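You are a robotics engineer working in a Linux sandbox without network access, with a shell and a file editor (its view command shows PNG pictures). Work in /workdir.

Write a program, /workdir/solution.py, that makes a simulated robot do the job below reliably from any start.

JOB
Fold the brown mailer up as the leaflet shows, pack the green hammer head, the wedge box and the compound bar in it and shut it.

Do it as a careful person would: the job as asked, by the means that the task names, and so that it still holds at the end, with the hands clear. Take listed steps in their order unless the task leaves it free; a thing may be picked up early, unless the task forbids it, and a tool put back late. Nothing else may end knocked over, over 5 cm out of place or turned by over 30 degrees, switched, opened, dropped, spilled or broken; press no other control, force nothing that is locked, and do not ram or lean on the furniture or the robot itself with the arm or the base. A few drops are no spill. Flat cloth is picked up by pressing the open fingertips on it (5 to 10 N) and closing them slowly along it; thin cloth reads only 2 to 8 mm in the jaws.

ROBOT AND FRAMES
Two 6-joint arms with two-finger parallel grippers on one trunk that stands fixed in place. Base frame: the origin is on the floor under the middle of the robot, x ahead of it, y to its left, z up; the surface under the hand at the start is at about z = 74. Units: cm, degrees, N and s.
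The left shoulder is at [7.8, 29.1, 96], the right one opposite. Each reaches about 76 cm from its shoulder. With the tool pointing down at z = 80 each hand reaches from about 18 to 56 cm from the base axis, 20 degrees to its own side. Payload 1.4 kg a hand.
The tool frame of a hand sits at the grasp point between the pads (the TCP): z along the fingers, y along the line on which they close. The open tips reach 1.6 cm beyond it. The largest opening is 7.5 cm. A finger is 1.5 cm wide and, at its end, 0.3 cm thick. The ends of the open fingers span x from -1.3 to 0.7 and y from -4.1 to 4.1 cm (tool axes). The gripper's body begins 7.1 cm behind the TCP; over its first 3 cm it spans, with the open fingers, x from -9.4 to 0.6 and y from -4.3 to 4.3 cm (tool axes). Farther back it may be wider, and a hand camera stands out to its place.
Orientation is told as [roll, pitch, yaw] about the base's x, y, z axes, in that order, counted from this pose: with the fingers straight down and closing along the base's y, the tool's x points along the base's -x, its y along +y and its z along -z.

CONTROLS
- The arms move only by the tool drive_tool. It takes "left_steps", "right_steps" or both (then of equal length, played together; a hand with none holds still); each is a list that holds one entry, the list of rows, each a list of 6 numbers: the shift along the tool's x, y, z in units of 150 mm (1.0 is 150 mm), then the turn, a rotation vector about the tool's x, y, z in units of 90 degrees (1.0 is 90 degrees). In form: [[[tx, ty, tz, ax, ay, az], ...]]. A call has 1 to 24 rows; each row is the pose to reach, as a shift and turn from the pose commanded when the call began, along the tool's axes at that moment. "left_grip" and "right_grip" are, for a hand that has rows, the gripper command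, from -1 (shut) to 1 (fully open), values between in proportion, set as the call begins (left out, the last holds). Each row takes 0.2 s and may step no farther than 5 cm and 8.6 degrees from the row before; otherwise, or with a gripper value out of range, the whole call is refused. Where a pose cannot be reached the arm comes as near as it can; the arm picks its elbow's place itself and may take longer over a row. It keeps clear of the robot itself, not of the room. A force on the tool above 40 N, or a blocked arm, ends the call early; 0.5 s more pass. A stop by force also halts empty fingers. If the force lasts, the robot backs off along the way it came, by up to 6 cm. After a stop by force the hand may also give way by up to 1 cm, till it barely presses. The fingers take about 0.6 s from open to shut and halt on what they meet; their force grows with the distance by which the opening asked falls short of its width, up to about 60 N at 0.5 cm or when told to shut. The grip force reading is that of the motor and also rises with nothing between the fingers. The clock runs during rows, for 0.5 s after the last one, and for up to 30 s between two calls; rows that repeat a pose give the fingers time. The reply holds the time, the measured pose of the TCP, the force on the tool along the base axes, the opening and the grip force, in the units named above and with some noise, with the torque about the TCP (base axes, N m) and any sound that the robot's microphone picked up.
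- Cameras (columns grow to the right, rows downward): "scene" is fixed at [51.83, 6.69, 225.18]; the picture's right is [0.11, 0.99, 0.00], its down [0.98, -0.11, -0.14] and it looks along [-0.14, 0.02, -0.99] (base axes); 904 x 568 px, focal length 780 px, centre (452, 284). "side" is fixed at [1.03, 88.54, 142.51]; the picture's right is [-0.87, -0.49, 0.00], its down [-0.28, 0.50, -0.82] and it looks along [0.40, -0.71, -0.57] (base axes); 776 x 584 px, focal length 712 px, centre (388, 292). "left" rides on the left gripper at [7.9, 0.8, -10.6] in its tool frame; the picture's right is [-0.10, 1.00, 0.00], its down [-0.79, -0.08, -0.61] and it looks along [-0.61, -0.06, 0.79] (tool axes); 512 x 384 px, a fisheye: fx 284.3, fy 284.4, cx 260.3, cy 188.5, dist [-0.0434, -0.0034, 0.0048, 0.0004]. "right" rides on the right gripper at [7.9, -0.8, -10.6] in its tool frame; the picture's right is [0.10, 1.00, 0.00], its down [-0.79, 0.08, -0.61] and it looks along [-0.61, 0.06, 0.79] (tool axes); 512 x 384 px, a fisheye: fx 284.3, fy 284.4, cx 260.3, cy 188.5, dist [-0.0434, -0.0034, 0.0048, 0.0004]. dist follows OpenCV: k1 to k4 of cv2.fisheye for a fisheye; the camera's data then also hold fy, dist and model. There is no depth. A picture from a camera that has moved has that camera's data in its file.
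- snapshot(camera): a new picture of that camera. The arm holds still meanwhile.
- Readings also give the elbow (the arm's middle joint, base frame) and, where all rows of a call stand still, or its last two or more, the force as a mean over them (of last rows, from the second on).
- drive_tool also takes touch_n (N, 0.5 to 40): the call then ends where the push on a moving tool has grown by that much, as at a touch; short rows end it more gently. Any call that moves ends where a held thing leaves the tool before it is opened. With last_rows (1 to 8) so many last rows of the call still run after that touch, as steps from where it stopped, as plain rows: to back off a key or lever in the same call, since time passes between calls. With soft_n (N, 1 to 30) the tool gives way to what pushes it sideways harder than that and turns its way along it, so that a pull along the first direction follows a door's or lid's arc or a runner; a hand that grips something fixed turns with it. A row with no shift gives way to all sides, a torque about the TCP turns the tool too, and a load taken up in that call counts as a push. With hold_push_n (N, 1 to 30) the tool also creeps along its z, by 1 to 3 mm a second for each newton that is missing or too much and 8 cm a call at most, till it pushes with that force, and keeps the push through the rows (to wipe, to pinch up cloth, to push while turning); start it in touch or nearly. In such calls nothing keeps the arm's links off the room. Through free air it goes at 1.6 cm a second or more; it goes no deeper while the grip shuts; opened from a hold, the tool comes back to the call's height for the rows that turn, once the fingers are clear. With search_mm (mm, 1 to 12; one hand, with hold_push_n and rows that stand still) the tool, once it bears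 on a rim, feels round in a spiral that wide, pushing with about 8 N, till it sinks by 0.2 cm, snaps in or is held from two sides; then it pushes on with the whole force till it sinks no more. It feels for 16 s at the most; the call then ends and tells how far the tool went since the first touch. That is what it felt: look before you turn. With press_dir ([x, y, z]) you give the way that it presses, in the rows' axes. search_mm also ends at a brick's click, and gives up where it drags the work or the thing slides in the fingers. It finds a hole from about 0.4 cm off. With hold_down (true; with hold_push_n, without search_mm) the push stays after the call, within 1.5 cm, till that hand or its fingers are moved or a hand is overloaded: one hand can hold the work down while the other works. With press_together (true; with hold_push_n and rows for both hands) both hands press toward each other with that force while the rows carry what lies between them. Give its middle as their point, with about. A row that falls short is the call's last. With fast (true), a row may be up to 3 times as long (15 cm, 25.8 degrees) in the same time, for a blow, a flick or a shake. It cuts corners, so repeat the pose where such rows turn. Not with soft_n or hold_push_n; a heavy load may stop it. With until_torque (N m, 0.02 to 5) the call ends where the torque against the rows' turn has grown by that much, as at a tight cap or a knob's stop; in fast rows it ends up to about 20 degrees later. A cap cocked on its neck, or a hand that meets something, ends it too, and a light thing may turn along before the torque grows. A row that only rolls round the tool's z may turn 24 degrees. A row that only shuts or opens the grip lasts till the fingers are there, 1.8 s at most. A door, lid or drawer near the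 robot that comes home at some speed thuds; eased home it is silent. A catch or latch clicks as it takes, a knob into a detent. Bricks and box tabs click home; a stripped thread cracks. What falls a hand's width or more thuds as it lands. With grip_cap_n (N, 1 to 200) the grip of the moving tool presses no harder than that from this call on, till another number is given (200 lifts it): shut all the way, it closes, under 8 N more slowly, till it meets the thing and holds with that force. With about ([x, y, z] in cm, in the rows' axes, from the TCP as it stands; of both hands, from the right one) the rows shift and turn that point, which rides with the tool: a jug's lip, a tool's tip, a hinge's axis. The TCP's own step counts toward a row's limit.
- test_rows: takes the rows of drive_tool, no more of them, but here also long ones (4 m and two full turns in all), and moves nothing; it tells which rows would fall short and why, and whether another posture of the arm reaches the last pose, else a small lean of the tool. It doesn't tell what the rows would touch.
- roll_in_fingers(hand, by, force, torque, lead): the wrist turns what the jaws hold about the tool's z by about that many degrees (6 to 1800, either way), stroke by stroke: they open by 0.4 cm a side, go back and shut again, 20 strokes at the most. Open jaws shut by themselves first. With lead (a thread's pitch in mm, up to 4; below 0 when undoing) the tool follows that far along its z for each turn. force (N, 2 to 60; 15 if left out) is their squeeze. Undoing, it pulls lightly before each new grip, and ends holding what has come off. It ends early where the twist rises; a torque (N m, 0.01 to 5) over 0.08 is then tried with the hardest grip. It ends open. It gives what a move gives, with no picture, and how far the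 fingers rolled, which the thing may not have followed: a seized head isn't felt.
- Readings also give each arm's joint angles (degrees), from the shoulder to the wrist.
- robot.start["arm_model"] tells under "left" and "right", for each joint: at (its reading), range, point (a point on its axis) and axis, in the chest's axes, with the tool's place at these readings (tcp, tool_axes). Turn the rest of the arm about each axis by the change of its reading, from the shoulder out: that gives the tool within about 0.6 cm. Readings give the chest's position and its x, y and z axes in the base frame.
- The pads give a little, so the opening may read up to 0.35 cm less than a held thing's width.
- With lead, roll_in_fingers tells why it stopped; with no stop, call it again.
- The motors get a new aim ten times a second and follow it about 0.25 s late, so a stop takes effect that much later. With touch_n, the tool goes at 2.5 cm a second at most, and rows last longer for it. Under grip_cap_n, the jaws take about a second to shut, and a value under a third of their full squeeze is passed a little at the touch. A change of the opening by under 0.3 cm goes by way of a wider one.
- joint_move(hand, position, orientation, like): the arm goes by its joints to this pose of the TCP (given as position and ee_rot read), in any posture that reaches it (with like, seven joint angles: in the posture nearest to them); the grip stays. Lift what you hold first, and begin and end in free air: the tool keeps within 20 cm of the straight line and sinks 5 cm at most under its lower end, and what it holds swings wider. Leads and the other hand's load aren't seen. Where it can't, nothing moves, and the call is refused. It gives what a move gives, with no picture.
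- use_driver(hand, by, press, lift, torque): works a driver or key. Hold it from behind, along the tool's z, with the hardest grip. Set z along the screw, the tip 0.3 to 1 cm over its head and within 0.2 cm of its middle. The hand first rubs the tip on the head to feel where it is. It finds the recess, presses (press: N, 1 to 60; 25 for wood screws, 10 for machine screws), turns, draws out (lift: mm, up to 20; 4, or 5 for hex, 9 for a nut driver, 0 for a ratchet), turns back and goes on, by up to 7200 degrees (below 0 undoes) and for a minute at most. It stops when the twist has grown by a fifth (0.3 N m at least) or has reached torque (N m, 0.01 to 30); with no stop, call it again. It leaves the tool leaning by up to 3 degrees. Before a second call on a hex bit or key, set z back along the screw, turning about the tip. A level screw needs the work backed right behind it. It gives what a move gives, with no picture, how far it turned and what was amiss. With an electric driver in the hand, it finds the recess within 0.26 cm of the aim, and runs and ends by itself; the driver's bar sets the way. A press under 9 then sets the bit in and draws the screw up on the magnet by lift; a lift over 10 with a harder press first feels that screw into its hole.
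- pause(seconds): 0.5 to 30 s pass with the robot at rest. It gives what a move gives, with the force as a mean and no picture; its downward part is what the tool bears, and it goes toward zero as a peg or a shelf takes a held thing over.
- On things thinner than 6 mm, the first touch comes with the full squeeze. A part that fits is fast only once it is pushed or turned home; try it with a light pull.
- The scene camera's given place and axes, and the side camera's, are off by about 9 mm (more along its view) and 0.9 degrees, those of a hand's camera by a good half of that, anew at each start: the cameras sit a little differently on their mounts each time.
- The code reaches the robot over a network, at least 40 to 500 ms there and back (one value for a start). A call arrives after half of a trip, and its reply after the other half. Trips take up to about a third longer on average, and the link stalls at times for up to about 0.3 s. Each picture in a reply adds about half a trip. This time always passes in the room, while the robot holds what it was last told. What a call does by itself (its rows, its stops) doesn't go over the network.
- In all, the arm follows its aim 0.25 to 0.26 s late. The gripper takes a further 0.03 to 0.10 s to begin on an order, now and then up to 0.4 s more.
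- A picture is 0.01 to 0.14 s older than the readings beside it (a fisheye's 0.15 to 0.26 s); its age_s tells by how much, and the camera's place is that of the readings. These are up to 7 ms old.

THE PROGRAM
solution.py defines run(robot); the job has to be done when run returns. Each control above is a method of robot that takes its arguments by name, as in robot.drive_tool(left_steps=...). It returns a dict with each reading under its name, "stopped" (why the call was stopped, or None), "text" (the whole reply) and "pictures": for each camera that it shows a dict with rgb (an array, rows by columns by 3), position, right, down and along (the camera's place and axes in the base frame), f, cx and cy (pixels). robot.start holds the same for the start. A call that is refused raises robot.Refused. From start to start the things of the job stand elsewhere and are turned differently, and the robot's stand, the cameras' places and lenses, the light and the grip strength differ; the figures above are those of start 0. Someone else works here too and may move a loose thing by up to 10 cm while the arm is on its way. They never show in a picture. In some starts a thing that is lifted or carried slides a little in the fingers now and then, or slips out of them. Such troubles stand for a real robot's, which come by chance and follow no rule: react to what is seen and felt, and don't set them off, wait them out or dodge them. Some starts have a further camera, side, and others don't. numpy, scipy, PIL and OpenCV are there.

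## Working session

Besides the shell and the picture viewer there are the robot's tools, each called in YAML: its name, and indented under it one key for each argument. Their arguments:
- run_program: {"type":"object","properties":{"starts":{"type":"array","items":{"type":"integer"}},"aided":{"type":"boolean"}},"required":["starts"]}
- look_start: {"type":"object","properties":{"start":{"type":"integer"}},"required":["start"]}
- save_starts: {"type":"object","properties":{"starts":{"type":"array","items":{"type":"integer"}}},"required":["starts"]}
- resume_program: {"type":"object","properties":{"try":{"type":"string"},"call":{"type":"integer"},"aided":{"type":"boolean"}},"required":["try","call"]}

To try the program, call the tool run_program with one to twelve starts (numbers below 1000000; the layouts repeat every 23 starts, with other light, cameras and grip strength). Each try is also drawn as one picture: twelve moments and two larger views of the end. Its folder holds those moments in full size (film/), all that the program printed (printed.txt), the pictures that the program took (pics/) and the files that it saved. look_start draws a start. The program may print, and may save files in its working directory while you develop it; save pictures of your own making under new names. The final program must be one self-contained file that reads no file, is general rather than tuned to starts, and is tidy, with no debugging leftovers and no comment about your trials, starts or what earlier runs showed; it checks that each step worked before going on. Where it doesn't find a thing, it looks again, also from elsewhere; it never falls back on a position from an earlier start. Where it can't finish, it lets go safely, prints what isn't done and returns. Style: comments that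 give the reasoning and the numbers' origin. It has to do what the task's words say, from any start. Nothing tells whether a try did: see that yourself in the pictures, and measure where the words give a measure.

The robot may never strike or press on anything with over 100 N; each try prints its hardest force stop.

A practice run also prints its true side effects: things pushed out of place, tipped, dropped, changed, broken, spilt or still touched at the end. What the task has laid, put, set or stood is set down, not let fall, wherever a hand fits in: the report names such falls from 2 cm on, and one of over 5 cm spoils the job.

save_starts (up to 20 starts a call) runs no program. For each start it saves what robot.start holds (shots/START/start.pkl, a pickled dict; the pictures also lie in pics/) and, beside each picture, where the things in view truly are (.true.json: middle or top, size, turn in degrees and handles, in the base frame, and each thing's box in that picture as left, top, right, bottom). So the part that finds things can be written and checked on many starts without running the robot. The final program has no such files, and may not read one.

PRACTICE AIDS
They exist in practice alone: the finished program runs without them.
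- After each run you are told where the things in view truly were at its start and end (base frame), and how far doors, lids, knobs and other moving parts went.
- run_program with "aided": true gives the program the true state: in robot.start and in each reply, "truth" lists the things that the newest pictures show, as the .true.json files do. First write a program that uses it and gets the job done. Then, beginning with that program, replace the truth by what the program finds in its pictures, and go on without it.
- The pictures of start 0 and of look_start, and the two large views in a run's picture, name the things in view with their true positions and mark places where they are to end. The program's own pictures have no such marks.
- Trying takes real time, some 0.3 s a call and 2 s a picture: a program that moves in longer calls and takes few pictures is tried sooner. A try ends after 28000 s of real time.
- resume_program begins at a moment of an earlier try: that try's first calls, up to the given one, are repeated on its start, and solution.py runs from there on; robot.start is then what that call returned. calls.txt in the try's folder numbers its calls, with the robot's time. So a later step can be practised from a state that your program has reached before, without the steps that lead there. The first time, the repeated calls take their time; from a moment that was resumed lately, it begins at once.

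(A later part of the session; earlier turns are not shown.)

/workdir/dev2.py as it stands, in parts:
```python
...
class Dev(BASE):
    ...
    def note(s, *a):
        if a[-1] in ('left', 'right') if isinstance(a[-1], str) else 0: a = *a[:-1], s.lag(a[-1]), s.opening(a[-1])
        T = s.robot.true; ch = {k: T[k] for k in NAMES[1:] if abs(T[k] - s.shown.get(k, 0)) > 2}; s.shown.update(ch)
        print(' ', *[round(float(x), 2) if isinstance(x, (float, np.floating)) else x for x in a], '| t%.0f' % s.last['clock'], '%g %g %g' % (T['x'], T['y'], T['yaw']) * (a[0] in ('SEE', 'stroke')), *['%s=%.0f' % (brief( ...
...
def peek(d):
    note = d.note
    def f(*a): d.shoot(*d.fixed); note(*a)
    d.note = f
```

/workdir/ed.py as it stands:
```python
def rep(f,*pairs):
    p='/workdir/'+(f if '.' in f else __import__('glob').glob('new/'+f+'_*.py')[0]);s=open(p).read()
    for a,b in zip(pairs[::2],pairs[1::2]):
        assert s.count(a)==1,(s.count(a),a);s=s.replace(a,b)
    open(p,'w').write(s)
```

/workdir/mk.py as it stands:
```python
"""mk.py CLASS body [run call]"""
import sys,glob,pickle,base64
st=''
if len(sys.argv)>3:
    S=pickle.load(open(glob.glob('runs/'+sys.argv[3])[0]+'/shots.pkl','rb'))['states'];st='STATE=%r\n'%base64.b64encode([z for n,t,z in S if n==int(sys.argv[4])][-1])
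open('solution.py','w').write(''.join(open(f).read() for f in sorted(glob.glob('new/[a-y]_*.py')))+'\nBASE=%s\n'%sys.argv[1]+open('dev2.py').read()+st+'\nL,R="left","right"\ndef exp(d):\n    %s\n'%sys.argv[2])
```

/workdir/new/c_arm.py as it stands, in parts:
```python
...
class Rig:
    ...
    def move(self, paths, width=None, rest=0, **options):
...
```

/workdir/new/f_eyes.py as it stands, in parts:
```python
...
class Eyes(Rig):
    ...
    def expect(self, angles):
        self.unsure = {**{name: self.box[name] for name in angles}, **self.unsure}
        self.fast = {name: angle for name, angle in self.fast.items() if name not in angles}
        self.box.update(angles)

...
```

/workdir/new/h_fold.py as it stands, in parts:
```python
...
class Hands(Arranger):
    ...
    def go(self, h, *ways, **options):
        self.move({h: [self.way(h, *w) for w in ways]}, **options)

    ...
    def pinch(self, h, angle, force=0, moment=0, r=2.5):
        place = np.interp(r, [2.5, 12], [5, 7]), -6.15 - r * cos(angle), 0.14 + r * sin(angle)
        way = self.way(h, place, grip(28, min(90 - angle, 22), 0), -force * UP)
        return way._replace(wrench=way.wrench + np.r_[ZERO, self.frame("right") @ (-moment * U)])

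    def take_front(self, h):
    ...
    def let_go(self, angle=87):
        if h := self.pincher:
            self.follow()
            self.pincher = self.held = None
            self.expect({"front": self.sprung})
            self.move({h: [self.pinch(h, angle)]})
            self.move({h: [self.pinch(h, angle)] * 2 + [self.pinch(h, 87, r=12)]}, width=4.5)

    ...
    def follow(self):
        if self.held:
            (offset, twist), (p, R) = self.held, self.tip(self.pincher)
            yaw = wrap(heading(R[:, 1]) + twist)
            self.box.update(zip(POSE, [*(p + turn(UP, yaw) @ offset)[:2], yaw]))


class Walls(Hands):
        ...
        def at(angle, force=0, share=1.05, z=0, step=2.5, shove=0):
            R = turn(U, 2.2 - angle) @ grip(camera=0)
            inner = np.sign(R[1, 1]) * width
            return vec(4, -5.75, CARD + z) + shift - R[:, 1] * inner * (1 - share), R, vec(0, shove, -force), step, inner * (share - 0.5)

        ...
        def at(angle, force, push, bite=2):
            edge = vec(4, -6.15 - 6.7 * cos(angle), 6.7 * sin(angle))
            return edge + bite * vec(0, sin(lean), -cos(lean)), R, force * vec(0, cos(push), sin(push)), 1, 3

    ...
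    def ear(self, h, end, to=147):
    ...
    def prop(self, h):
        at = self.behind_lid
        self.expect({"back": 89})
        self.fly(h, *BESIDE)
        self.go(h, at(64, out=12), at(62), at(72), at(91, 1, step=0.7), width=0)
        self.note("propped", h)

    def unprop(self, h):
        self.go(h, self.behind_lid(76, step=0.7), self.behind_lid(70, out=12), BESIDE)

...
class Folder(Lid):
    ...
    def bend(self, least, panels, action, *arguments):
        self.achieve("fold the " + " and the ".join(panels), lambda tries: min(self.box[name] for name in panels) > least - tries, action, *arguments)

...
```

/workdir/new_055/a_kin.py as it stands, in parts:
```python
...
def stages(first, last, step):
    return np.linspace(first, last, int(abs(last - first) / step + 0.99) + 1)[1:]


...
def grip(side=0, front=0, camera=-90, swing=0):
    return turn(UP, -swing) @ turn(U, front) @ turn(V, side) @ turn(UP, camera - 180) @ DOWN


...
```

```bash
cd /workdir; cat new/g_layout.py; cat $(ls -d runs/* | tail -1)/notes.txt
```

```text
def green_paint(warm, green, bright):
    return (green > 0.28) & (warm < 0.7)


def yellow_print(warm, green, bright):
    pieces, count = ndimage.label(warm > 0.22)
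    share = np.bincount(pieces[warm > 1.1], minlength=count + 1) / (np.bincount(pieces.ravel()) + 1)
    return np.maximum(warm > 1.1, 0.7 * (share[pieces] > 0.1))


def white_wrapper(warm, green, bright):
    return (abs(warm - 0.28) < 0.2) & (bright > 0.05)


Thing = namedtuple("Thing", "length width height foot slot tint")
THINGS = {"green hammer head": Thing(7.2, 2.2, 2, 0.6, -4.9, green_paint),
          "wedge box": Thing(6, 4, 1.8, 0, -0.3, yellow_print),
          "compound bar": Thing(7.5, 3.2, 1.8, 1.2, 4.7, white_wrapper)}
Grasp = namedtuple("Grasp", "hand spot twist pitch roll")
SPOTS = [vec(s * u, v, CARD) for s in (1, -1) for u, v in ((21, 0), (14, 0), (12.5, 9.5), (12.5, -9.5), (3, -10), (5, 0), (3, 12), (3, 20), (11, 20), (4, 27))]


def bearing(h, spot):
    return heading(spot - FOOT[h])


def clasp(grasp, up=0, back=0, step=2.5, width=5):
    h, spot, twist, pitch, roll = grasp
    R = turn(UP, bearing(h, spot) + twist - 90) @ turn(V, roll) @ grip(0, pitch)
    return Way(spot + (up + 0.4 + width / 2 * abs(sin(roll))) * UP - back * R[:, 2], R, step=step)


def poke(h, spot):
    lean = np.clip((norm((spot - FOOT[h])[:2]) - 40) * 1.6, 0, 56)
    return turn(UP, bearing(h, spot) - 90) @ grip(0, lean, -90 + SIGN[h] * np.interp(spot[0], [24, 34], [-45, 0]))


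class Arranger(Eyes):
    def survey(self):
        views = [sighting.view for sighting in self.sightings]
        cells, seen, warmth = grid(XS, YS), 0, 0
        for view in views:
            pixels = view.project(cells)
            weight = sample(view.clear, pixels) * ((view.place[2] - TABLE) / norm(cells - view.place, axis=2)) ** 2
            warm = sample(view.warm, pixels)
            around = (weight > 0.05) & (warm < 0.2) & (norm(cells - (48, 0, TABLE), axis=2) < 35)
            seen, warmth = seen + weight, warmth + weight * (warm - np.median(warm[around]))
        bare = ndimage.binary_opening(warmth < 0.1 * seen - 0.001, np.ones((4, 4)))
        under = (cells - self.centre) @ turn(UP, self.box["yaw"])
        covered = ndimage.binary_dilation(panel_at(under[..., 0], under[..., 1]) < 255, iterations=2)
        patches = ndimage.label(bare | covered)[0]
        bare &= patches == np.bincount(patches[bare]).argmax()
        table = cv2.fillConvexPoly(np.uint8(bare), cv2.convexHull(cv2.findNonZero(np.uint8(bare))), 1) > 0
        self.edge = XS[table[:, abs(YS) < 20].all(1)].min()
        self.brink = cells[ndimage.binary_dilation(table) & ~table]
        taken = ndimage.binary_opening(~bare & ~covered & (seen > 0.05) & (XS[:, None] > self.edge + 12), np.ones((9, 9))) & table
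        self.obstacles, self.free = cells[taken], np.float32(table & ~ndimage.binary_dilation(taken, iterations=3))
        self.things = {}
        for name in THINGS:
            self.seek(name, views)

    def clearance(self, points):
        return cdist(points[:, :2], self.obstacles[:, :2]).min(initial=99)

    def seek(self, name, views=()):
        views = list(views)
        for h, x, y in [(None, 0, 0), *((h, x, y * SIGN[h]) for x, y in ((34, 42), (50, 28), (34, 8)) for h in SIGN)]:
            if h:
                self.jump(h, Way(vec(x, y, 97), mirrored(h, grip(0, x / 2 - 12))))
                views = self.shoot(h)
                self.park(h)
            elif not views:
                self.park(*SIGN)
                views = self.shoot(*self.fixed, *SIGN)
            score, x, y, yaw = search_thing(views, THINGS[name], np.arange(10, 80, 0.4), np.arange(-68, 68, 0.4), self.free)
            self.note("seek", name, h, score, x, y, yaw)
            if score > 0.4:
                self.things[name] = vec(x, y, TABLE), yaw
                return
        raise Trouble(f"the {name} is nowhere to be seen")

    def best_grasp(self, spot, yaw, pitches):
        best, top = None, -np.inf
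        for h, end, pitch, roll in product(SIGN, (0, 180), pitches, (0, -6, 6, -12, 12)):
            grasp = Grasp(h, spot, wrap(yaw + end - bearing(h, spot)), pitch, roll)
            room = min(leeway(h, *way[:2]) for way in (clasp(grasp), clasp(grasp, 4), clasp(grasp, back=9)))
            worth = min(room, 4) - abs(roll) / 4 - abs(pitch - 22) / 30 - abs(grasp.twist) / 100 + SIGN[h] * spot[1] / 2
            if room > 1.2 and worth > top and self.clearance(hand_balls(*clasp(grasp)[:2], 7)) > 2:
                best, top = grasp, worth
        return best

    def holds(self, h, name):
        return -0.6 < self.opening(h) - THINGS[name].width < 0.45

    def rake(self, name):
        spot, yaw = self.things[name]
        h = "left" if spot[1] > 0 else "right"
        pull, along = unit(vec(36, 30 * SIGN[h], TABLE) - spot), turn(UP, yaw) @ U
        top, R = spot + 1.5 * np.sign(along @ pull) * along + THINGS[name].height * UP, poke(h, spot)
        require(leeway(h, top, R) > 0.5 and self.clearance(hand_balls(top, R, 0)) > 1.5, f"no hand reaches the {name}")
        self.park(OTHER[h])
        self.jump(h, Way(top + 4 * UP - 3 * R[:, 2], R))
        self.move({h: []}, width=0, rest=2)
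        wrench = np.r_[3 * pull - 6 * UP, ZERO]
        self.move({h: [Way(top + UP, R), Way(top, R, step=0.5), Way(top, R, wrench), Way(top + 11 * pull, R, wrench, 1.2),
                       Way(top + 11 * pull, R), Way(top + 11 * pull + 7 * UP, R)]})
        self.seek(name)

    def pick(self, name, pitches):
        thing, span = THINGS[name], np.arange(-15, 15, 0.25)
        for _ in range(5):
            spot, yaw = self.things[name]
            grasp = self.best_grasp(spot, yaw, pitches)
            if not grasp:
                self.rake(name)
                continue
            h = grasp.hand
            self.park(OTHER[h])
            self.jump(h, clasp(grasp, back=9))
            self.move({h: []}, width=7.5, rest=1)
            score, x, y, turned = search_thing(self.shoot(h), thing, spot[0] + span, spot[1] + span, self.free)
            self.note("close", name, score, x, y, turned)
            if score < 0.5:
                self.seek(name)
                continue
            self.things[name] = vec(x, y, TABLE), turned
            change = wrap(2 * (turned - yaw)) / 2
            if norm((x, y) - spot[:2]) < 1.5 and abs(change) < 12:
                grasp = grasp._replace(spot=vec(x, y, TABLE), twist=grasp.twist + change)
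                self.move({h: [clasp(grasp, 2.8)]}, width=thing.width + 2.6)
                self.move({h: [clasp(grasp, step=0.6)]})
                self.move({h: [clasp(grasp, width=2)]}, width=0, rest=4, grip_cap_n=40)
                self.note("got", self.opening(h))
                require(self.holds(h, name), f"the fingers closed to {self.opening(h)} cm on the {name}")
                return grasp
        raise Trouble(f"the {name} is not where it was seen")

    def put(self, h, name, way):
        self.move({h: [way._replace(step=0.6)]})
        kept = self.holds(h, name)
        self.move({h: []}, width=THINGS[name].width + 1.2, rest=2, grip_cap_n=200)
        self.move({h: [Way(way.place + 9 * UP, way.axes)]})
        require(kept, f"the {name} left the fingers")

    def aside(self, spot, yaw):
        return abs(spot[1]) > 35 and norm(spot[:2] - (40, -3)) > 36.5 and (grasp := self.best_grasp(spot, yaw, [25])) and not grasp.roll

    def set_aside(self, name):
        def worth(goal):
            spot = goal.spot
            crowd = min(norm(spot - other) for key, (other, _) in self.things.items() if key != name)
            room = vec(cdist([spot], self.brink).min() - 8, crowd - 11, self.clearance(spot[None]) - 9, cdist([spot], card).min() - 7)
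            return -np.minimum(room, 0) ** 2 @ (8, 3, 3, 2) - abs(abs(spot[1]) - 46) - abs(spot[0] - 40) / 3 - abs(goal.twist) / 20

        if self.aside(*self.things[name]):
            return
        grasp, card = self.pick(name, (-25, -10, 5, 15, 25, 33, 40)), posed(self.box)
        h = grasp.hand
        spots = grid(np.arange(28.0, 62, 2), SIGN[h] * np.arange(36, 54, 1.5)).reshape(-1, 3)
        goals = [Grasp(h, spot, twist, grasp.pitch, 0) for spot in spots for twist in (0, -40, 40, -75, 75)]
        for goal in [*sorted(goals, key=worth, reverse=True), grasp]:
            course = [clasp(Grasp(h, *(a + (b - a) * t for a, b in zip(grasp[1:], goal[1:]))), 3.3) for t in np.linspace(0, 1, 7)]
            if min(leeway(h, *way[:2]) for way in [*course, clasp(goal), clasp(goal, 9)]) > 1:
                if self.aside(goal.spot, bearing(h, goal.spot) + goal.twist):
                    break
        self.move({h: course})
        self.things[name] = goal.spot, bearing(h, goal.spot) + goal.twist
        self.put(h, name, clasp(goal))

    def station(self, x, y, yaw, slack=1):
        def worth(pose):
            return min(self.clearance(posed({**self.box, **dict(zip(POSE, pose))})), 3) - 0.3 * (x - pose[0]) - 0.1 * (y - pose[1])

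        return max((vec(x - nearer, y - aside, yaw) for nearer in range(slack + 1) for aside in range(9)), key=worth)

    def course(self, first, last, step=10):
        count = int(max(abs(last[2] - first[2]) / step, norm((last - first)[:2]) * 3 / step)) + 2
        return np.linspace(first, last, count)

    def stroke(self, goal):
        def ways(h, spot, poses):
            places = [vec(x, y, TABLE) + turn(UP, yaw) @ spot for x, y, yaw in poses]
            return [Way(place, poke(h, place), step=1.5) for place in places]

        now = vec(*(self.box[k] for k in POSE))
        for share in vec(1, 0.6, 0.3) / np.ceil(abs(goal[2] - now[2]) / 60 + 1e-6):
            poses = self.course(now, now + share * (goal - now))
            usable = {h: [(spot, [posture(h, *path[k][:2], 0) for k in (0, len(path) // 2, -1)]) for spot in SPOTS
                          for path in [ways(h, spot, poses)]
                          if all(way.place[0] > self.edge + 3 and leeway(h, way.place + off, way.axes) > 1.5 for way in path for off in (1.5 * U, 6 * UP))]
                      for h in SIGN}
            pairs = [(min(4, *map(gap, a, b), self.clearance(np.vstack(a + b)[::5]) - 2), norm(p - q), p, q) for (p, a), (q, b) in product(*usable.values())]
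            pairs = [pair for pair in pairs if pair[0] > 2 and pair[1] > 14]
            if pairs:
                break
        else:
            raise Trouble("the hands cannot reach the mailer to slide it")
        paths = {h: ways(h, spot, poses) for h, spot in zip(SIGN, max(pairs, key=lambda pair: pair[0] + pair[1] / 15)[2:])}
        self.park(*SIGN)
        for h, path in paths.items():
            self.jump(h, Way(path[0].place + 6 * UP, path[0].axes))
        self.move({h: [Way(path[0].place + UP, path[0].axes), path[0]._replace(step=0.4), path[0]._replace(wrench=np.r_[-4 * UP, ZERO])]
                   for h, path in paths.items()}, width=0)
        self.move({h: [way._replace(wrench=np.r_[2.5 * unit(pull) - 5 * UP, ZERO]) for way, pull in zip(path, np.gradient([way.place for way in path], axis=0))]
                   for h, path in paths.items()})
        self.move({h: [path[-1], Way(path[-1].place + 6 * UP, path[-1].axes)] for h, path in paths.items()})
        self.find_blank()
        self.note("stroke", poses[-1])

    def lies_at(self, pose, near=1.6, skew=5):
        return norm(self.centre[:2] - pose[:2]) < near and abs(wrap(self.box["yaw"] - pose[2])) < skew

    def lay_out(self, goal):
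        def worth(stops):
            poses = np.vstack([self.course(a, b) for a, b in zip([now, *stops], stops)])
            swept = np.vstack([EDGE_POINT[::6] @ turn(UP, yaw).T + (x, y, TABLE) for x, y, yaw in poses[1:]])
            room = min(self.clearance(swept), 4) + 0.3 * cdist(swept, [spot for spot, _ in self.things.values()]).min(initial=5)
            return room - 0.4 * len(stops) - (abs(np.diff(poses, axis=0)) @ (0.02, 0.02, 0.01)).sum()

        now, routes = vec(*(self.box[k] for k in POSE)), []
        for by in (goal[2] - now[2]) % 360 - vec(0, 360):
            end = vec(*goal[:2], now[2] + by)
            routes.append([end])
            for x, y in product(max(34, self.edge + 13) + vec(0, 4), (-4, -9)):
                routes += [[vec(x, y, now[2]), end], [vec(x, y, now[2]), vec(x, y, end[2]), end]]
        route = max(routes, key=worth)
        self.note("route", route, worth(route))
        for stop in route:
            for _ in range(8):
                self.box["yaw"] = now[2] = now[2] + wrap(self.box["yaw"] - now[2])
                if self.lies_at(stop):
                    break
                self.stroke(stop)
            else:
                raise Trouble("the mailer does not follow the fingertips")

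#0 crease_front
  over [ 0.4 -0.3 -0.3] 0.22 | t224  fr=140 Rfe=-5 Lfe=-5
  SEE 1 0.91 | t231 36.6 -2.9 -83 fr=72 Rfe=-1 Lfe=-1
#21 raise_back
  SEE 3 0.95 | t240 37.6 -2.6 -109 fr=84
  before [-0.1 -0.  -0.3] 0.01 | t246  fr=82
  under [-0.2 -0.  -0.3] 0.01 | t248 
  SEE 7 0.94 | t252 38 -2.3 -107
  up [0.  0.1 0.4] 0.01 | t264  fr=72 ba=77 li=9
  SEE 10 0.96 | t274 38.1 -2 -105 li=0
#65 crease_back
  over [-0.2 -0.5 -0.3] 0.01 | t299  ba=141 Rbe=-9 Lbe=-9
  SEE 13 0.97 | t309 37.1 -1.8 -109 Rbe=-1
#95 fold_ears left
  SEE 15 0.94 | t322 40.6 -0.2 -89
  SEE 17 0.94 | t331 40.5 -0.1 -89 fr=86 ba=73
  ear [ 0.  -0.3 -0.2] 0.0 | t346  ba=70 Lbe=144
  ear [-0.   0.2  0.2] 0.0 | t362  Lfe=149 Lbe=77
  SEE 21 0.96 | t366 40.5 -0.1 -89 Lfe=80
#159 fold_ears right
  SEE 23 0.96 | t372 40.5 -0.1 -89
  SEE 25 0.95 | t381 40.4 -0.2 -89
  ear [-0.1 -0.3 -0.2] 0.0 | t396  Rbe=143
  ear [0.  0.4 0.2] 0.0 | t412  Rfe=151 Rbe=76
  SEE 29 0.95 | t416 40.4 -0.2 -89 Rfe=81
#217 lock_side right
  SEE 31 0.95 | t419 40.4 -0.2 -89
  under [-0.2  0.3  0.3] 0.0 | t425  fr=81 Lw=3
  up [ 0.4  0.2 -0. ] 6.82 | t431  fr=88 Rfe=89 Rbe=88 Rw=87 Rr=7 Rl=6 Lw=1
  half [-0.1  0.3  0.3] 6.85 | t435  Rbe=96 Rw=90 Rr=40 Rl=14
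  propped [-0.1  0.3  0.4] 0.0 | t444  ba=90 Rbe=90 Rr=43 Rl=10
  level [-0.1  1.1  0.9] 6.81 | t446  fr=82 Rr=58 Rl=56
  128 [-0.5  0.9  0.7] 4.83 | t449  fr=78 Rw=88 Rr=53 Rl=80
  down [-0.6  1.   0.6] 3.83 | t452  ba=86 Rr=44 Rl=104
  shut [-0.5  0.8 -0.1] 0.84 | t454  li=3 Rw=90 Rr=56 Rl=124
  rub 1.2 {'width': 0, 'grip_cap_n': 10} [-0.3  0.9 -0.1] 0.97 | t455  fr=81
  rub 1.1 {} [-0.4  0.9  0.2] 0.97 | t456  Rr=58 Rl=122
   >> stopped in row 3 (right hand): the force on the tool passed its limit at 40 N (the readings are from after the stop); the commanded pose is now the measured one
  rub 0.6 {'width': 0.98} [-0.8  1.3  0.2] 1.34 | t460  Rr=55
  rub 2.8 {'width': 1.3} [-0.6  1.3  0.9] 1.26 | t461 
  rub 1.2 {'width': 0, 'grip_cap_n': 7.5} [-0.9  2.4  1. ] 0.91 | t465  Rr=60 Rl=119
  rub 0.6 {'width': 0.98} [-0.8  2.3  0.3] 0.91 | t466 
  rub 2.8 {'width': 1.3} [-0.3  1.1  1.1] 1.26 | t468  Rr=56
  rub 1.2 {'width': 0, 'grip_cap_n': 10} [-0.6  2.3  0.9] 0.89 | t472  Rr=60
   >> stopped in row 2 (right hand): the force on the tool passed its limit at 40 N (the readings are from after the stop); the commanded pose is now the measured one
  rub 0.6 {'width': 0.98} [-0.6  1.9  0.3] 0.98 | t475 
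  rub 2.8 {'width': 1.3} [-0.6  1.3  1.1] 1.34 | t477  Rr=57
  rub 1.2 {'width': 0, 'grip_cap_n': 13} [-1.1  2.5  1.2] 0.9 | t480  Rr=61
  rub 0.6 {'width': 0.98} [-1.2  2.1  0.3] 1.04 | t483  li=1
  again 0.16 | t498  ba=81 Rw=85 Rr=37 Rl=90
FAIL lock the right side Trouble('the mailer does not look as it should') [('fold', 1641), ('achieve', 1617), ('see', 1710), ('see', 798), ('require', 215)]
```

```bash
cd /workdir; sed -n '/def on_side/,/^class Lid/p' new_055/h_fold.py; for s in 0 2 3 6; do echo == $s; grep -A13 -m1 'lock_side right' runs/055_start$s/notes.txt; done
```

```text
    def on_side(self, wall, roll=0, width=6.8, share=1):
        def along(angle):
            return vec(cos(angle), 0, sin(angle))

        total = wall + roll
        top = min(90, max(roll / 2, 1.5 * roll - 60))
        gap, r = blend(total, {0: (0, 3.7), 20: (0.45, 3.7), 90: (0.45, 4.6), 180: (0.2, 4.9), 270: (0.2, 5.4)})
        place = vec(10.32, -1, 0.14) + 6.7 * along(wall) + 0.68 * along(wall + top) + r * along(total) - gap * along(total + 90)
        side, pitch, force, push = blend(total, {0: (58, 8, 2.5, 90), 25: (58, 16, 2.5, 115), 50: (51, 25, 2.5, 140), 90: (40, 25, 2.5, 180), 105: (37, 25, 5, 200),
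                                                 145: (28, 25, 5, 244), 180: (20, 25, 5, 262), 225: (8, 25, 6, 275), 250: (0, 25, 6, 270), 270: (0, 25, 0, 270)})
        return place, grip(side) @ turn(V, -pitch), share * force * along(push), 1.3, width / 2

    def raise_side(self, h, wall, roll):
        at, holder = self.on_side, OTHER[h]
        if wall < 15:
            R, anchored = at(0)[1], self.aim[holder]
            self.fly(h, (27, -1, 7), R)
            self.tilt(holder, 4.5)
            self.go(h, ((27, -1, 2.2), R), ((26, -1, 1.1), R, ZERO, 0.5), ((22.5, -1, 1.1), R, ZERO, 1), width=0)
            self.note("under", h)
            self.move({holder: [Way(*anchored[:2]), anchored]})
            self.follow()
            self.go(h, *[at(angle, width=0) for angle in stages(0, 45, 9)])
            wall, roll = 50, 0
        else:
            place, R, *rest = at(wall, roll, share=0)
            place = place + 1.5 * vec(sin(wall + roll), 0, -cos(wall + roll))
            self.go(h, width=6.8, rest=1, grip_cap_n=200)
            self.fly(h, place - 9 * R[:, 2], R, *rest)
            self.go(h, (place, R, *rest))
        self.go(h, *[at(angle, roll) for angle in stages(min(wall, 85), 90, 10)], width=6.8)
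        self.note("up", h)
        self.trace(h, *[at(90, angle) for angle in stages(0, 55, 14) if angle > roll])
        self.note("half", h)

    def behind_lid(self, angle, force=0, out=0, step=2.5):
        return vec(7.5 + out, 6.65 + 11 * cos(angle), 11 * sin(angle)), grip(58), -force * V, step

    def prop(self, h):
        at, clear = self.behind_lid, ((22, 0, 14), grip(45))
        self.fly(h, *clear)
        self.go(h, at(64, out=12), at(62), at(72), at(90, 1, step=0.7), width=0)
        self.note("propped", h)
        self.go(h, at(76, step=0.7), at(70, out=12), clear)

    def lock_side(self, h):
        at, holder = self.on_side, OTHER[h]
        self.anchor(holder, 40, -SIGN[h] / 2, -90)
        wall, roll = self.box[h + " wall"], min(143, self.box[h + " rim"] + self.box[h + " liner"])
        self.expect(locked(h))
        self.raise_side(h, wall, roll)
        if self.box["back"] < 85:
            self.expect({"back": 89})
            self.move({holder: [self.pinch(holder, 90, 2, 10)]})
            self.sprung = 80
            self.let_go()
            self.prop(holder)
            self.take_front(holder)
            self.move({holder: [self.pinch(holder, 90, 4, 10)]})
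        self.sprung = 88
        self.go(h, *[at(90, angle) for angle in stages(55, 95, 10) if angle > roll])
        self.note("level", h)
        self.trace(h, *[at(90, angle, 5.8) for angle in stages(95, 128, 11) if angle > roll], width=5.8)
        self.trace(h, at(90, 143, 4.2), at(90, 150, 4.2), width=4.2)
        self.note("down", h)
        self.go(h, at(90, 160, 2.8), at(90, 170, 1.8), at(90, 180, 1), width=0, grip_cap_n=200, rest=3)
        self.note("shut", h)
        R = at(90, 180)[1]
        if self.opening(h) < 1.4:
            for force in (8, 14, 21):
                if self.clicks < 2:
                    self.go(h, ((10, -1, 1.4 - force / 50), R, -force * UP), width=0, grip_cap_n=10)
                    self.note("pressed", force, h)
            self.go(h, ((10, -1, 1.4), R))
        self.go(h, ((10, -1, 1.4), R), ((10, -1, 1.5), R), ((10, -1, 10), R), width=6, grip_cap_n=200)
        self.park(h)
        if self.clicks > 1:
            self.fast.update(locked(h))
        else:
            self.let_go()


class Lid(Walls):
== 0
== 2
#379 lock_side right
  SEE 57 0.95 | t406 41.2 -0.1 -88
  under [-0.2  0.1  0.2] 0.0 | t412 
  up [0.5 0.3 0. ] 6.82 | t418 
  half [-0.4  0.3  0.4] 6.81 | t421 
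  propped [-0.   0.3  0.3] 0.01 | t431 
  level [-0.8  0.8  0.9] 6.81 | t442 
  down [-0.5  1.2  0.9] 4.22 | t447 
  shut [0.1 1.  0.2] 0.83 | t449 
  pressed 8 [0.2 1.1 0.2] 0.9 | t450 
  pressed 14 [0.2 1.2 0.3] 0.93 | t451 
  pressed 21 [-0.   1.7  1.1] 0.92 | t452 
  SEE 58 0.91 !Rfe 87.3 !Rr 13.3 !Rl 94.8 !Lbe 69.1 | t462 41.9 0.4 -87 Rw=51 Rr=41 Rl=62
#425 lock_side right
== 3
#367 lock_side right
  SEE 59 0.95 | t482 40.9 -0.6 -90
  under [-0.1  0.2  0.3] 0.0 | t489 
  up [ 0.5  0.3 -0.1] 6.84 | t496 
  half [-0.4  0.3  0.3] 6.87 | t500 
  propped [-0.   0.   0.3] 0.0 | t510 
  level [-0.7  0.6  0.9] 6.87 | t524 
  down [-0.4  0.7  0.8] 4.26 | t530 
  shut [0.1 0.4 0.2] 0.82 | t532 
  pressed 8 [0.1 0.5 0.1] 0.93 | t533 
  pressed 14 [0.1 0.6 0. ] 0.94 | t534 
  pressed 21 [0.  0.7 0.8] 0.95 | t536 
  SEE 60 0.92 | t547 41.4 -0.3 -90 Rfe=90 Rw=90 Rr=74 Rl=106
#413 lock_side right
== 6
#347 lock_side right
  SEE 53 0.93 | t430 40.4 -1.2 -91
  under [-0.1  0.2  0.2] 0.0 | t437 
  up [ 0.5  0.3 -0.1] 6.77 | t444 
  half [-0.4  0.3  0.4] 6.78 | t448 
  propped [-0.2  0.2  0.3] 0.0 | t457 
  level [-0.6  0.5  0.6] 6.78 | t470 
  down [-0.   0.9  0.7] 4.22 | t476 
  shut [ 0.4  0.7 -0.3] 0.87 | t478 
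   >> heard: click, click
  pressed 8 [ 0.4  0.8 -0.3] 0.92 | t479 
  SEE 54 0.92 | t484 40.7 -0.9 -91 fr=89 ba=84 Rfe=90 Rw=90 Rr=80 Rl=99
#387 lock_side left
  SEE 55 0.94 !Lfe 76.1 | t490 40.6 -0.9 -91 Rbe=90grep: runs/055_start0/notes.txt: No such file or directory
```

```bash
cd /workdir; for r in 059 060 061 062 063 064 065 066; do for d in runs/${r}_*; do echo == $d; head -32 $d/notes.txt | cut -c1-150; done; done
```

```text
== runs/059_start2

  SEE 0 0.95 | t405 41.2 -0.1 -88 fr=87 ba=67 Rfe=79 Rbe=75 Lfe=78 Lbe=76
  under [-0.2  0.1  0.2] 0.0 | t412  fr=81 Lw=3
  up [0.4 0.3 0. ] 6.84 | t418  fr=87 Rfe=89 Rbe=88 Rw=86 Rr=7 Rl=6 Lw=0
  half [-0.4  0.3  0.5] 6.83 | t421  Rbe=96 Rw=90 Rr=41 Rl=14
  propped [-0.1  0.3  0.3] 0.0 | t431  fr=81 ba=89 Rbe=90 Rr=44 Rl=11
  level [-0.6  1.   1.1] 6.82 | t443  fr=90 ba=82 Rr=60 Rl=54
  down [-0.2  0.9  0.7] 4.25 | t448  Rr=65 Rl=92
  shut [-0.   0.8  0.3] 0.84 | t450  Rr=67 Rl=113
  pressed 8 [0.1 0.9 0.2] 0.88 | t452 
  pressed 14 [0.1 1.  0.3] 0.9 | t453 
  pressed 20 [-0.1  1.2  1. ] 0.9 | t454 
  pressed 26 [-0.2  1.6  1.2] 0.9 | t456  Rr=69
  pressed 32 [-0.3  1.8  1.5] 0.89 | t457  Rl=110
  SEE 14 0.9 !Rfe 87.6 !Rr 81.6 !Rl 22.6 | t468 41.6 0.1 -87 Rfe=79 Rw=51 Rr=40 Rl=65
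== runs/060_start2

  SEE 0 0.94 | t405 41.2 -0.1 -88 fr=87 ba=67 Rfe=79 Rbe=75 Lfe=78 Lbe=76
  under [-0.1  0.1  0.2] 0.01 | t412  fr=81 Lw=3
  up [ 0.4  0.3 -0. ] 6.81 | t418  fr=88 Rfe=89 Rbe=88 Rw=86 Rr=7 Rl=6 Lw=0
  half [-0.4  0.4  0.3] 6.84 | t422  Rbe=96 Rw=90 Rr=39 Rl=14
  propped [-0.   0.3  0.4] 0.0 | t431  ba=89 Rbe=90 Rr=41 Rl=10
  level [-0.8  0.8  1. ] 6.85 | t443  fr=90 ba=83 Rr=68 Rl=45
  down [-0.3  1.   0.8] 4.23 | t448  Rr=87 Rl=71
  shut [0.  0.9 0. ] 0.84 | t450  Rr=68 Rl=112
  pressed 8 [0.1 1.  0.1] 0.88 | t451 
  pressed 14 [0.1 1.  0.1] 0.91 | t452  Rr=73 Rl=107
  propped [-0.1 -0.   0.2] 0.0 | t462  fr=83 ba=91 li=4
  pressed 10 [ 0.   0.6 -0. ] 0.88 | t466 
  pressed 15.0 [0.  0.6 0. ] 0.88 | t468 
  pressed 16 [-0.2  1.   0.3] 0.87 | t472  Rr=76 Rl=105
  pressed 24.0 [-0.4  1.4  0.7] 0.87 | t474 
   >> stopped in row 2 (right hand): the force on the tool passed its limit at 40 N (the readings are from after the stop); the commanded pose is now 
  pressed 22 [-0.6  2.   1. ] 0.89 | t480 
  pressed 33.0 [-0.7  2.4  1.5] 0.89 | t482  Rr=79 Rl=101
   >> heard: click, click
  SEE 18 0.96 | t492 40.5 -0.1 -85
== runs/061_start2

  SEE 0 0.84 !Rl 94.7 | t470 41.8 0.4 -86 fr=87 ba=72 Rfe=84 Rbe=75 Rw=51 Rr=41 Rl=62 Lfe=78 Lbe=75
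  up [0.1 0.2 0.1] 7.5 | t476  Rfe=90 Rbe=94 Rw=90
  level [ 0.1  0.  -0.2] 6.21 | t479  ba=70 Rr=39
  down [ 0.9  0.3 -1.2] 4.75 | t484  Rbe=90 Rr=21 Rl=109
  shut [ 1.6  0.1 -2. ] 4.38 | t486  Rl=111
  SEE 6 0.9 !Rbe 88.7 !Rr 22.2 !Rl 97.9 | t495 42.3 -1.9 -88 Rfe=79 Rbe=75 Rw=50 Rr=38 Rl=65
== runs/062_start2

  SEE 0 0.94 | t405 41.2 -0.1 -88 fr=87 ba=67 Rfe=79 Rbe=75 Lfe=78 Lbe=76
  under [-0.1  0.1  0.2] 0.01 | t412  fr=81 Lw=3
  up [ 0.4  0.2 -0.1] 6.78 | t418  fr=88 Rfe=89 Rbe=88 Rw=87 Rr=7 Rl=6 Lw=1
  half [-0.3  0.3  0.3] 6.81 | t421  Rbe=96 Rw=90 Rr=40 Rl=14
  propped [-0.   0.3  0.3] 0.0 | t431  ba=89 Rbe=90 Rr=43 Rl=10
  level [-0.1  1.1  1. ] 6.83 | t443  fr=90 Rr=66 Rl=49
  128 [-0.5  1.   0.7] 4.84 | t446  ba=83 Rr=75 Rl=67
  down [-0.5  1.4  0.9] 4.01 | t448  Rr=79 Rl=81
  shut [ 0.   1.1 -0.2] 0.8 | t450  Rr=68 Rl=112
  pressed 8 [ 0.1  1.2 -0.1] 0.9 | t451 
  pressed 14 [0.1 1.3 0.6] 0.9 | t453  Rr=71 Rl=109
  propped [-0.   0.   0.3] 0.0 | t463  fr=83 ba=91 li=4
  pressed 14 [-0.   0.6  0.1] 0.88 | t468 
  pressed 21.0 [-0.2  1.   0.3] 0.9 | t469 
  pressed 20 [-0.3  1.   0.3] 0.88 | t474 
  pressed 30.0 [-0.4  1.5  0.9] 0.9 | t475  Rr=74 Rl=106
   >> heard: click, click
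  SEE 17 0.93 | t486 41 0.4 -86 Rr=79 Rl=101
  rim [-1.2  3.4  5.1] 0.0 | t492  li=1
  SEE 20 0.95 | t496 43.2 16.4 -70
== runs/063_start2

  SEE 0 0.94 | t405 41.2 -0.1 -88 fr=87 ba=67 Rfe=79 Rbe=75 Lfe=78 Lbe=76
  under [-0.2  0.1  0.2] 0.01 | t412  fr=81 Lw=3
  up [ 0.4  0.3 -0.1] 6.78 | t418  fr=88 Rfe=89 Rbe=88 Rw=87 Rr=7 Rl=6 Lw=1
  half [-0.4  0.3  0.3] 6.81 | t422  Rbe=96 Rw=90 Rr=39 Rl=13
  propped [-0.1  0.3  0.3] 0.01 | t431  ba=88 Rbe=90 Rr=42 Rl=10
  level [-0.4  0.8  0.8] 6.81 | t443  fr=90 Rr=88 Rl=23
  128 [-0.6  1.1  0.8] 4.83 | t446  ba=85 Rr=94 Rl=48
  down [-0.4  1.2  0.9] 4.04 | t448  Rl=62
  shut [ 0.   1.1 -0.3] 0.82 | t450  Rr=69 Rl=111
  rub 1.2 {'width': 0, 'grip_cap_n': 10} [ 0.1  1.1 -0.2] 0.95 | t452  Rr=80 Rl=100
   >> heard: click, click
  rub 0.6 {'width': 0.98} [0.2 1.5 0.3] 1.08 | t454 
  SEE 12 0.9 | t457 41.4 0.5 -86
  SEE 14 0.94 | t463 41.3 0.5 -86
  SEE 16 0.73 !Lbe 80.8 | t472 41 0 -90
  under [-0.1  0.1  0.3] 0.0 | t478 
  up [ 0.4  0.2 -0. ] 6.8 | t484  fr=87 Lfe=89 Lbe=89 Lw=88 Lr=6 Ll=6
  half [-0.2  0.4  0.3] 6.8 | t488  Lw=90 Lr=42 Ll=13
  level [-0.4  0.5  0.6] 6.77 | t490  Lr=86 Ll=19
  128 [-0.5  0.7  0.6] 4.8 | t493  Lr=92 Ll=44
  down [-0.3  1.1  0.8] 4.02 | t496  Ll=61
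  shut [-0.3  1.  -0.2] 0.86 | t498  Lr=71 Ll=109
  rub 1.2 {'width': 0, 'grip_cap_n': 10} [-0.2  1.1 -0.3] 0.91 | t499  Lr=78 Ll=102
  rub 0.6 {'width': 0.98} [-0.2  1.4  0.3] 0.92 | t501 
  rub 3.8 {'width': 1.7} [0.  0.1 0.2] 1.74 | t503  Ll=100
   >> heard: click, click
  rub 1.4 {'width': 0, 'grip_cap_n': 7.5} [-0.2  0.7 -1.4] 0.88 | t507  Lr=81
  SEE 29 0.84 | t510 40.5 -0.4 -90
== runs/064_start2

  rub 1.2 {'width': 0, 'grip_cap_n': 10} [-0.   0.9  0.3] 0.9 | t451  fr=90 ba=83 Rfe=90 Rbe=90 Rw=90 Rr=66 Rl=114 Lfe=78 Lbe=76
  rub 0.6 {'width': 0.98} [0.1 1.  0.3] 1.24 | t453  Rr=63
  rub 3.8 {'width': 1.7} [ 0.3 -0.   0.4] 1.71 | t455  Rr=56
  rub 1.4 {'width': 0, 'grip_cap_n': 7.5} [-0.  -0.1 -0.4] 0.87 | t459  Rr=63 Rl=116
  rub 1.2 {'width': 0, 'grip_cap_n': 10} [-0.  -0.1 -0.4] 0.88 | t460 
  rub 0.6 {'width': 0.98} [0.  0.2 0.2] 1.17 | t462 
  rub 3.8 {'width': 1.7} [ 0.3 -0.3  0.4] 1.73 | t464  Rr=54 Rl=114
  rub 1.4 {'width': 0, 'grip_cap_n': 12} [-0.   0.1 -1.1] 0.84 | t468  Rr=60 Rl=119
  rub 1.2 {'width': 0, 'grip_cap_n': 10} [-0.  -0.1 -1.5] 0.84 | t469 
  rub 0.6 {'width': 0.98} [-0.1  0.4  0.2] 0.91 | t471 
  rub 3.8 {'width': 1.7} [ 0.3 -0.3  0.3] 1.75 | t472  Rr=56 Rl=117
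  rub 1.4 {'width': 0, 'grip_cap_n': 17} [-0.3  0.4 -0.6] 0.89 | t476  Rr=61
  rub 1.2 {'width': 0, 'grip_cap_n': 10} [-0.1 -0.2 -1.7] 0.85 | t478 
   >> stopped in row 3 (right hand): the force on the tool passed its limit at 40 N (the readings are from after the stop); the commanded pose is now 
  rub 0.6 {'width': 0.98} [-0.1  0.4  0.2] 0.96 | t481 
  rub 3.8 {'width': 1.7} [-0.1  0.4  0.6] 1.69 | t482  Rr=55 Rl=115
   >> stopped in row 15 (right hand): the force on the tool passed its limit at 40 N (the readings are from after the stop); the commanded pose is now
   >> stopped in row 5 (right hand): the force on the tool passed its limit at 42 N (the readings are from after the stop); the commanded pose is now 
   >> stopped in row 5 (right hand): the force on the tool passed its limit at 43 N (the readings are from after the stop); the commanded pose is now 
FAIL lock the right side Trouble('stopped in row 5 (right hand): the force on the tool passed its limit at 43 N (the readings are from after the stop)
== runs/065_start2

  over [-0.1 -1.5 -0.5] 0.0 | t292  fr=84 ba=140 Rbe=-8 Lbe=-8
  SEE 1 0.96 | t302 36.9 -1.1 -111 Rbe=-0
  77.14 | t302 
  SEE 4 0.94 | t316 40.8 -0.4 -89
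  SEE 6 0.94 | t324 40.8 -0.3 -89 ba=72
  ear [-0.1 -0.3 -0.2] 0.01 | t339  fr=87 Lbe=144
  ear [-0.   0.2  0.2] 0.01 | t355  Lfe=148 Lbe=77
  SEE 10 0.95 | t359 40.8 -0.3 -90 Lfe=79
  SEE 12 0.96 | t365 41.2 -0.1 -89
  SEE 14 0.96 | t374 41.3 -0.2 -89 ba=70
  ear [-0.1 -0.2 -0.1] 0.01 | t389  Rbe=143
  ear [-0.1  0.2  0.2] 0.01 | t405  Rfe=148 Rbe=76
  SEE 18 0.97 | t409 41.3 -0.2 -89 Rfe=79
  SEE 20 0.96 | t412 41.3 -0.2 -89
  under [-0.1  0.1  0.3] 0.01 | t418  fr=82 Lw=4
  up [0.4 0.4 0.1] 6.81 | t424  fr=87 Rfe=89 Rbe=89 Rw=88 Rr=6 Rl=6 Lw=1
  half [-0.3  0.3  0.3] 6.82 | t428  Rbe=95 Rw=90 Rr=40 Rl=14
  propped [-0.   0.3  0.4] 0.0 | t437  ba=89 Rbe=90 Rr=43 Rl=10
  level [-0.4  0.8  0.9] 6.84 | t449  fr=90 Rr=88 Rl=23
  128 [-0.5  1.1  0.7] 4.83 | t452  ba=85 Rr=94 Rl=45
  down [-0.3  1.3  0.8] 4.03 | t454  Rl=60
  shut [-0.   1.  -0.3] 0.84 | t456  Rr=70 Rl=110
  rub 1.2 {'width': 0, 'grip_cap_n': 10} [ 0.   1.1 -0.2] 0.94 | t458  Rr=78 Rl=102
  rub 0.6 {'width': 0.98} [0.  1.4 0.2] 0.93 | t459 
  rub 3.8 {'width': 1.7} [0.1 0.3 0.2] 1.67 | t461  Rl=100
   >> heard: click, click
  rub 1.4 {'width': 0, 'grip_cap_n': 7.5} [ 0.1  0.8 -1.4] 0.92 | t465  Rr=80
  SEE 34 0.9 | t468 41.6 0.3 -87
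== runs/066_start2

  SEE 0 0.94 | t405 41.2 -0.1 -88 fr=87 ba=67 Rfe=79 Rbe=75 Lfe=78 Lbe=76
  under [-0.2  0.1  0.3] 0.01 | t412  fr=81 Lw=3
  up [ 0.4  0.2 -0.1] 6.78 | t418  fr=87 Rfe=89 Rbe=88 Rw=87 Rr=7 Rl=6 Lw=1
  half [-0.2  0.4  0.3] 6.8 | t422  Rbe=96 Rw=90 Rr=40 Rl=14
  propped [0.  0.4 0.4] 0.0 | t440  ba=91 Rfe=94 Rbe=90 Rr=43 Rl=10
  level [-0.3  0.8  0.9] 6.81 | t452  fr=90 ba=82 Rfe=90 Rr=64 Rl=49
  128 [-0.6  1.   0.8] 4.81 | t456  Rr=72 Rl=73
  down [-0.5  1.4  0.9] 4.07 | t458  Rr=74 Rl=88
  shut [ 0.1  1.2 -0.1] 0.81 | t460  Rr=70 Rl=110
  rub 1.2 {'width': 0, 'grip_cap_n': 10} [ 0.2  1.3 -0.1] 0.92 | t461 
  rub 1.1 {} [0.2 1.3 0.2] 0.91 | t463 
  rub 0.6 {'width': 0.98} [0.2 1.5 0.2] 0.88 | t464 
  rub 2.8 {'width': 1.3} [0.3 0.8 0.8] 1.3 | t466  Rr=64
  rub 1.2 {'width': 0, 'grip_cap_n': 7.5} [ 0.2  1.  -0.4] 0.87 | t470  Rl=114
  rub 0.6 {'width': 0.98} [0.1 1.4 0.3] 0.97 | t471  Rr=67
  rub 2.8 {'width': 1.3} [0.3 0.6 0.6] 1.36 | t473  Rr=63
  rub 1.2 {'width': 0, 'grip_cap_n': 10} [ 0.1  0.8 -0.5] 0.84 | t476 
  rub 0.6 {'width': 0.98} [0.1 1.3 0.3] 0.91 | t478  Rr=66
  rub 2.8 {'width': 1.3} [0.2 0.7 0.7] 1.32 | t480  Rr=63
  rub 1.2 {'width': 0, 'grip_cap_n': 13} [0.  1.3 0.8] 0.91 | t484  Rr=66
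  rub 0.6 {'width': 0.98} [0.1 1.1 0.3] 1.02 | t485 
  SEE 22 0.91 !Rr 21.4 !Rl 93.2 | t493 41.7 0.4 -87 Rfe=79 Rw=51 Rr=40 Rl=69
  SEE 24 0.91 !Rbe 89.6 !Rr 20.9 !Rl 93.1 | t503 43.6 0.8 -85 fr=78 ba=73 Rbe=75
  under [-0.1  0.1  0.3] 0.0 | t510 
  up [ 0.5  0.1 -0.1] 6.77 | t516  Lfe=89 Lbe=89 Lw=89 Lr=6 Ll=6
  half [-0.2  0.3  0.3] 6.8 | t520  Lfe=105 Lbe=102 Lw=93 Lr=38 Ll=14
FAIL lock the right side Trouble('the right hand does not reach [ 51.5 -21.   88.2]') [('lock_side', 1390), ('prop', 1349), ('go', 1059), ('move', 315
```

```bash
cd /workdir; cat > /tmp/e.py <<'E'
from ed import rep
rep('h','''        self.follow()
        self.go(h, *[at(angle, width=0) for angle in stages(0, 45, 9)])
        self.go(h, *[at(angle) for angle in stages(50, 90, 10)], width=6.8)
        self.note("up", h)
''','''        self.follow()
        self.move({holder: [self.pinch(holder, 74, 13)]})
        self.go(h, *[at(angle, width=0) for angle in stages(0, 45, 9)])
        self.note("45", h)
        self.go(h, *[at(angle) for angle in stages(50, 90, 10)], width=6.8)
        self.note("up", h)
        self.move({holder: [self.pinch(holder, 88, 13, 15)]})
''','''        if self.box["back"] < 84:
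            self.let_go(91)
            self.prop(holder)
''','''        if self.box["back"] < 84:
            self.let_go(91)
            self.note("free", h)
            self.prop(holder)
            self.unprop(holder)
            self.note("unpropped", h)
            self.take_front(holder)
            self.move({holder: [self.pinch(holder, 89, 4, 10)]})
            self.note("retaken", h)
''','''        if not self.pincher:
            self.unprop(holder)
''','','''            if self.box[name] < 62:
                self.expect({name: 80})
                self.ear(h, end)
''','''            if self.box[name] < 55:
                self.expect({name: EAR_BEND[h] / 2 + 3})
                self.ear(h, end, EAR_BEND[h])
''','def ear(self, h, end, to=147):','def ear(self, h, end, to):','at(125, 1), at(100, 0), ((15','at(to - 22, 1), at(to - 47, 0), ((15',
'self.bend(62, [h + " back ear"','self.bend(55, [h + " back ear"','BESIDE = (22, 0, 14), grip(45)\n','BESIDE = (22, 0, 14), grip(45)\nEAR_BEND = {"left": 147, "right": 120}\n')
E
PYTHONPATH=. python3 /tmp/e.py; sed -i 's/def f(\*a): d.shoot(\*d.fixed); note(\*a)/def f(*a): d.shoot(*d.fixed, *SIGN); note(*a); print("      stale:", *[k for k in ("front", "back") if k not in d.robot.fresh]) if {"front", "back"} - d.robot.fresh else 0/' dev2.py; python3 mk.py Folder "peek(d);d.pack=0;d.fold()" 055_start2 331
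```

```text
(no output)
```

resume_program:
  try: "055_start2"
  call: 331
  aided: true

```text
start 2: the program ran to its end; ended at 760 s after 667 calls; force stops 5, the hardest at 40 N; side effects: none; picture: runs/069_start2/film.png
truly, at the start (base frame, cm): brown mailer middle [44.7, 27.4, 74.1], turned 124.0 degrees; green hammer head middle [39.2, 56.4, 75.1], turned 12.0 degrees; brown mailer inside top [44.3, 27.2, 74.3], turned 124.0 degrees; wedge box middle [36.9, -20.6, 74.9], turned -179.0 degrees; compound bar middle [56.5, -10.0, 74.9], turned 89.0 degrees; brown mailer right lid wing middle [22.4, 26.6, 74.1], turned to 0.0 degrees (shut 90.0, open 0.0); brown mailer right back ear middle [29.8, 32.8, 74.1], turned to 0.0 degrees (shut 90.0, open 0.0); brown mailer left lid wing middle [35.5, 7.1, 74.1], turned to 0.0 degrees (shut 90.0, open 0.0); brown mailer lid middle [29.0, 16.9, 74.1], turned to -0.0 degrees (shut 90.0, open 0.0); brown mailer back wall middle [36.7, 22.1, 74.1], turned to -0.0 degrees (shut 90.0, open 0.0); brown mailer tuck flap middle [21.5, 11.9, 74.1], turned to -0.0 degrees (shut 90.0, open 0.0); brown mailer right outer wall middle [37.0, 38.8, 74.1], turned to 0.0 degrees (shut 90.0, open 0.0); brown mailer right wall top middle [35.0, 41.8, 74.1], turned to 0.0 degrees (shut 90.0, open 0.0); brown mailer right inner wall middle [33.0, 44.8, 74.1], turned to 0.0 degrees (shut 90.0, open 0.0); brown mailer left back ear middle [44.0, 11.6, 74.1], turned to 0.0 degrees (shut 90.0, open 0.0); brown mailer right front ear middle [45.3, 43.2, 74.1], turned to -0.0 degrees (shut 90.0, open 0.0)
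truly, at the end (base frame, cm): brown mailer middle [41.6, -0.9, 74.1], turned -87.0 degrees; green hammer head middle [39.2, 56.4, 75.1], turned 12.0 degrees; brown mailer inside top [42.0, -0.9, 74.3], turned -87.0 degrees; wedge box middle [39.8, -39.8, 74.9], turned 162.0 degrees; compound bar middle [51.9, -39.6, 74.9], turned -13.0 degrees; brown mailer right lid wing middle [49.4, -12.2, 86.9], turned to 0.9 degrees (shut 90.0, open 0.0); brown mailer right wall top middle [42.1, -10.9, 80.9], turned to 79.4 degrees (shut 90.0, open 0.0); brown mailer left lid wing middle [48.4, 11.1, 86.9], turned to 1.1 degrees (shut 90.0, open 0.0); brown mailer left wall top middle [41.2, 9.1, 80.9], turned to 80.7 degrees (shut 90.0, open 0.0); brown mailer right outer wall middle [42.1, -11.2, 77.5], turned to 89.7 degrees (shut 90.0, open 0.0); brown mailer right inner wall middle [42.1, -10.5, 77.7], turned to 99.9 degrees (shut 90.0, open 0.0); brown mailer right back ear middle [45.8, -10.7, 77.6], turned to 89.5 degrees (shut 90.0, open 0.0); brown mailer left outer wall middle [41.2, 9.5, 77.5], turned to 89.6 degrees (shut 90.0, open 0.0); brown mailer left inner wall middle [41.2, 8.8, 77.7], turned to 98.6 degrees (shut 90.0, open 0.0); brown mailer left back ear middle [44.9, 9.3, 77.6], turned to 89.5 degrees (shut 90.0, open 0.0); brown mailer tuck flap middle [49.7, -0.5, 95.7], turned to 0.4 degrees (shut 90.0, open 0.0)
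truly, parts that move: brown mailer right lid wing turns from 90 (shut) to 0 (open) degrees: 0 at the start, 0 to 1.4 on the way, 0.9 at the end; brown mailer right back ear turns from 90 (shut) to 0 (open) degrees: 0 at the start, -6 to 119 on the way, 89.5 at the end; brown mailer left lid wing turns from 90 (shut) to 0 (open) degrees: 0 at the start, 0 to 3.4 on the way, 1.1 at the end; brown mailer lid turns from 90 (shut) to 0 (open) degrees: -0 at the start, -0.3 to 7.5 on the way, -0.1 at the end; brown mailer back wall turns from 90 (shut) to 0 (open) degrees: -0 at the start, -0 to 139 on the way, 84.9 at the end; brown mailer tuck flap turns from 90 (shut) to 0 (open) degrees: -0 at the start, -0 to 0.6 on the way, 0.4 at the end; brown mailer right outer wall turns from 90 (shut) to 0 (open) degrees: 0 at the start, 0 to 90.4 on the way, 89.7 at the end; brown mailer right wall top turns from 90 (shut) to 0 (open) degrees: 0 at the start, -0.1 to 82 on the way, 79.4 at the end
FAIL pack the green hammer head AttributeError("'int' object has no attribute '__name__'") [('fold', 1654), ('achieve', 1616), ('attempt', 1730)]
```

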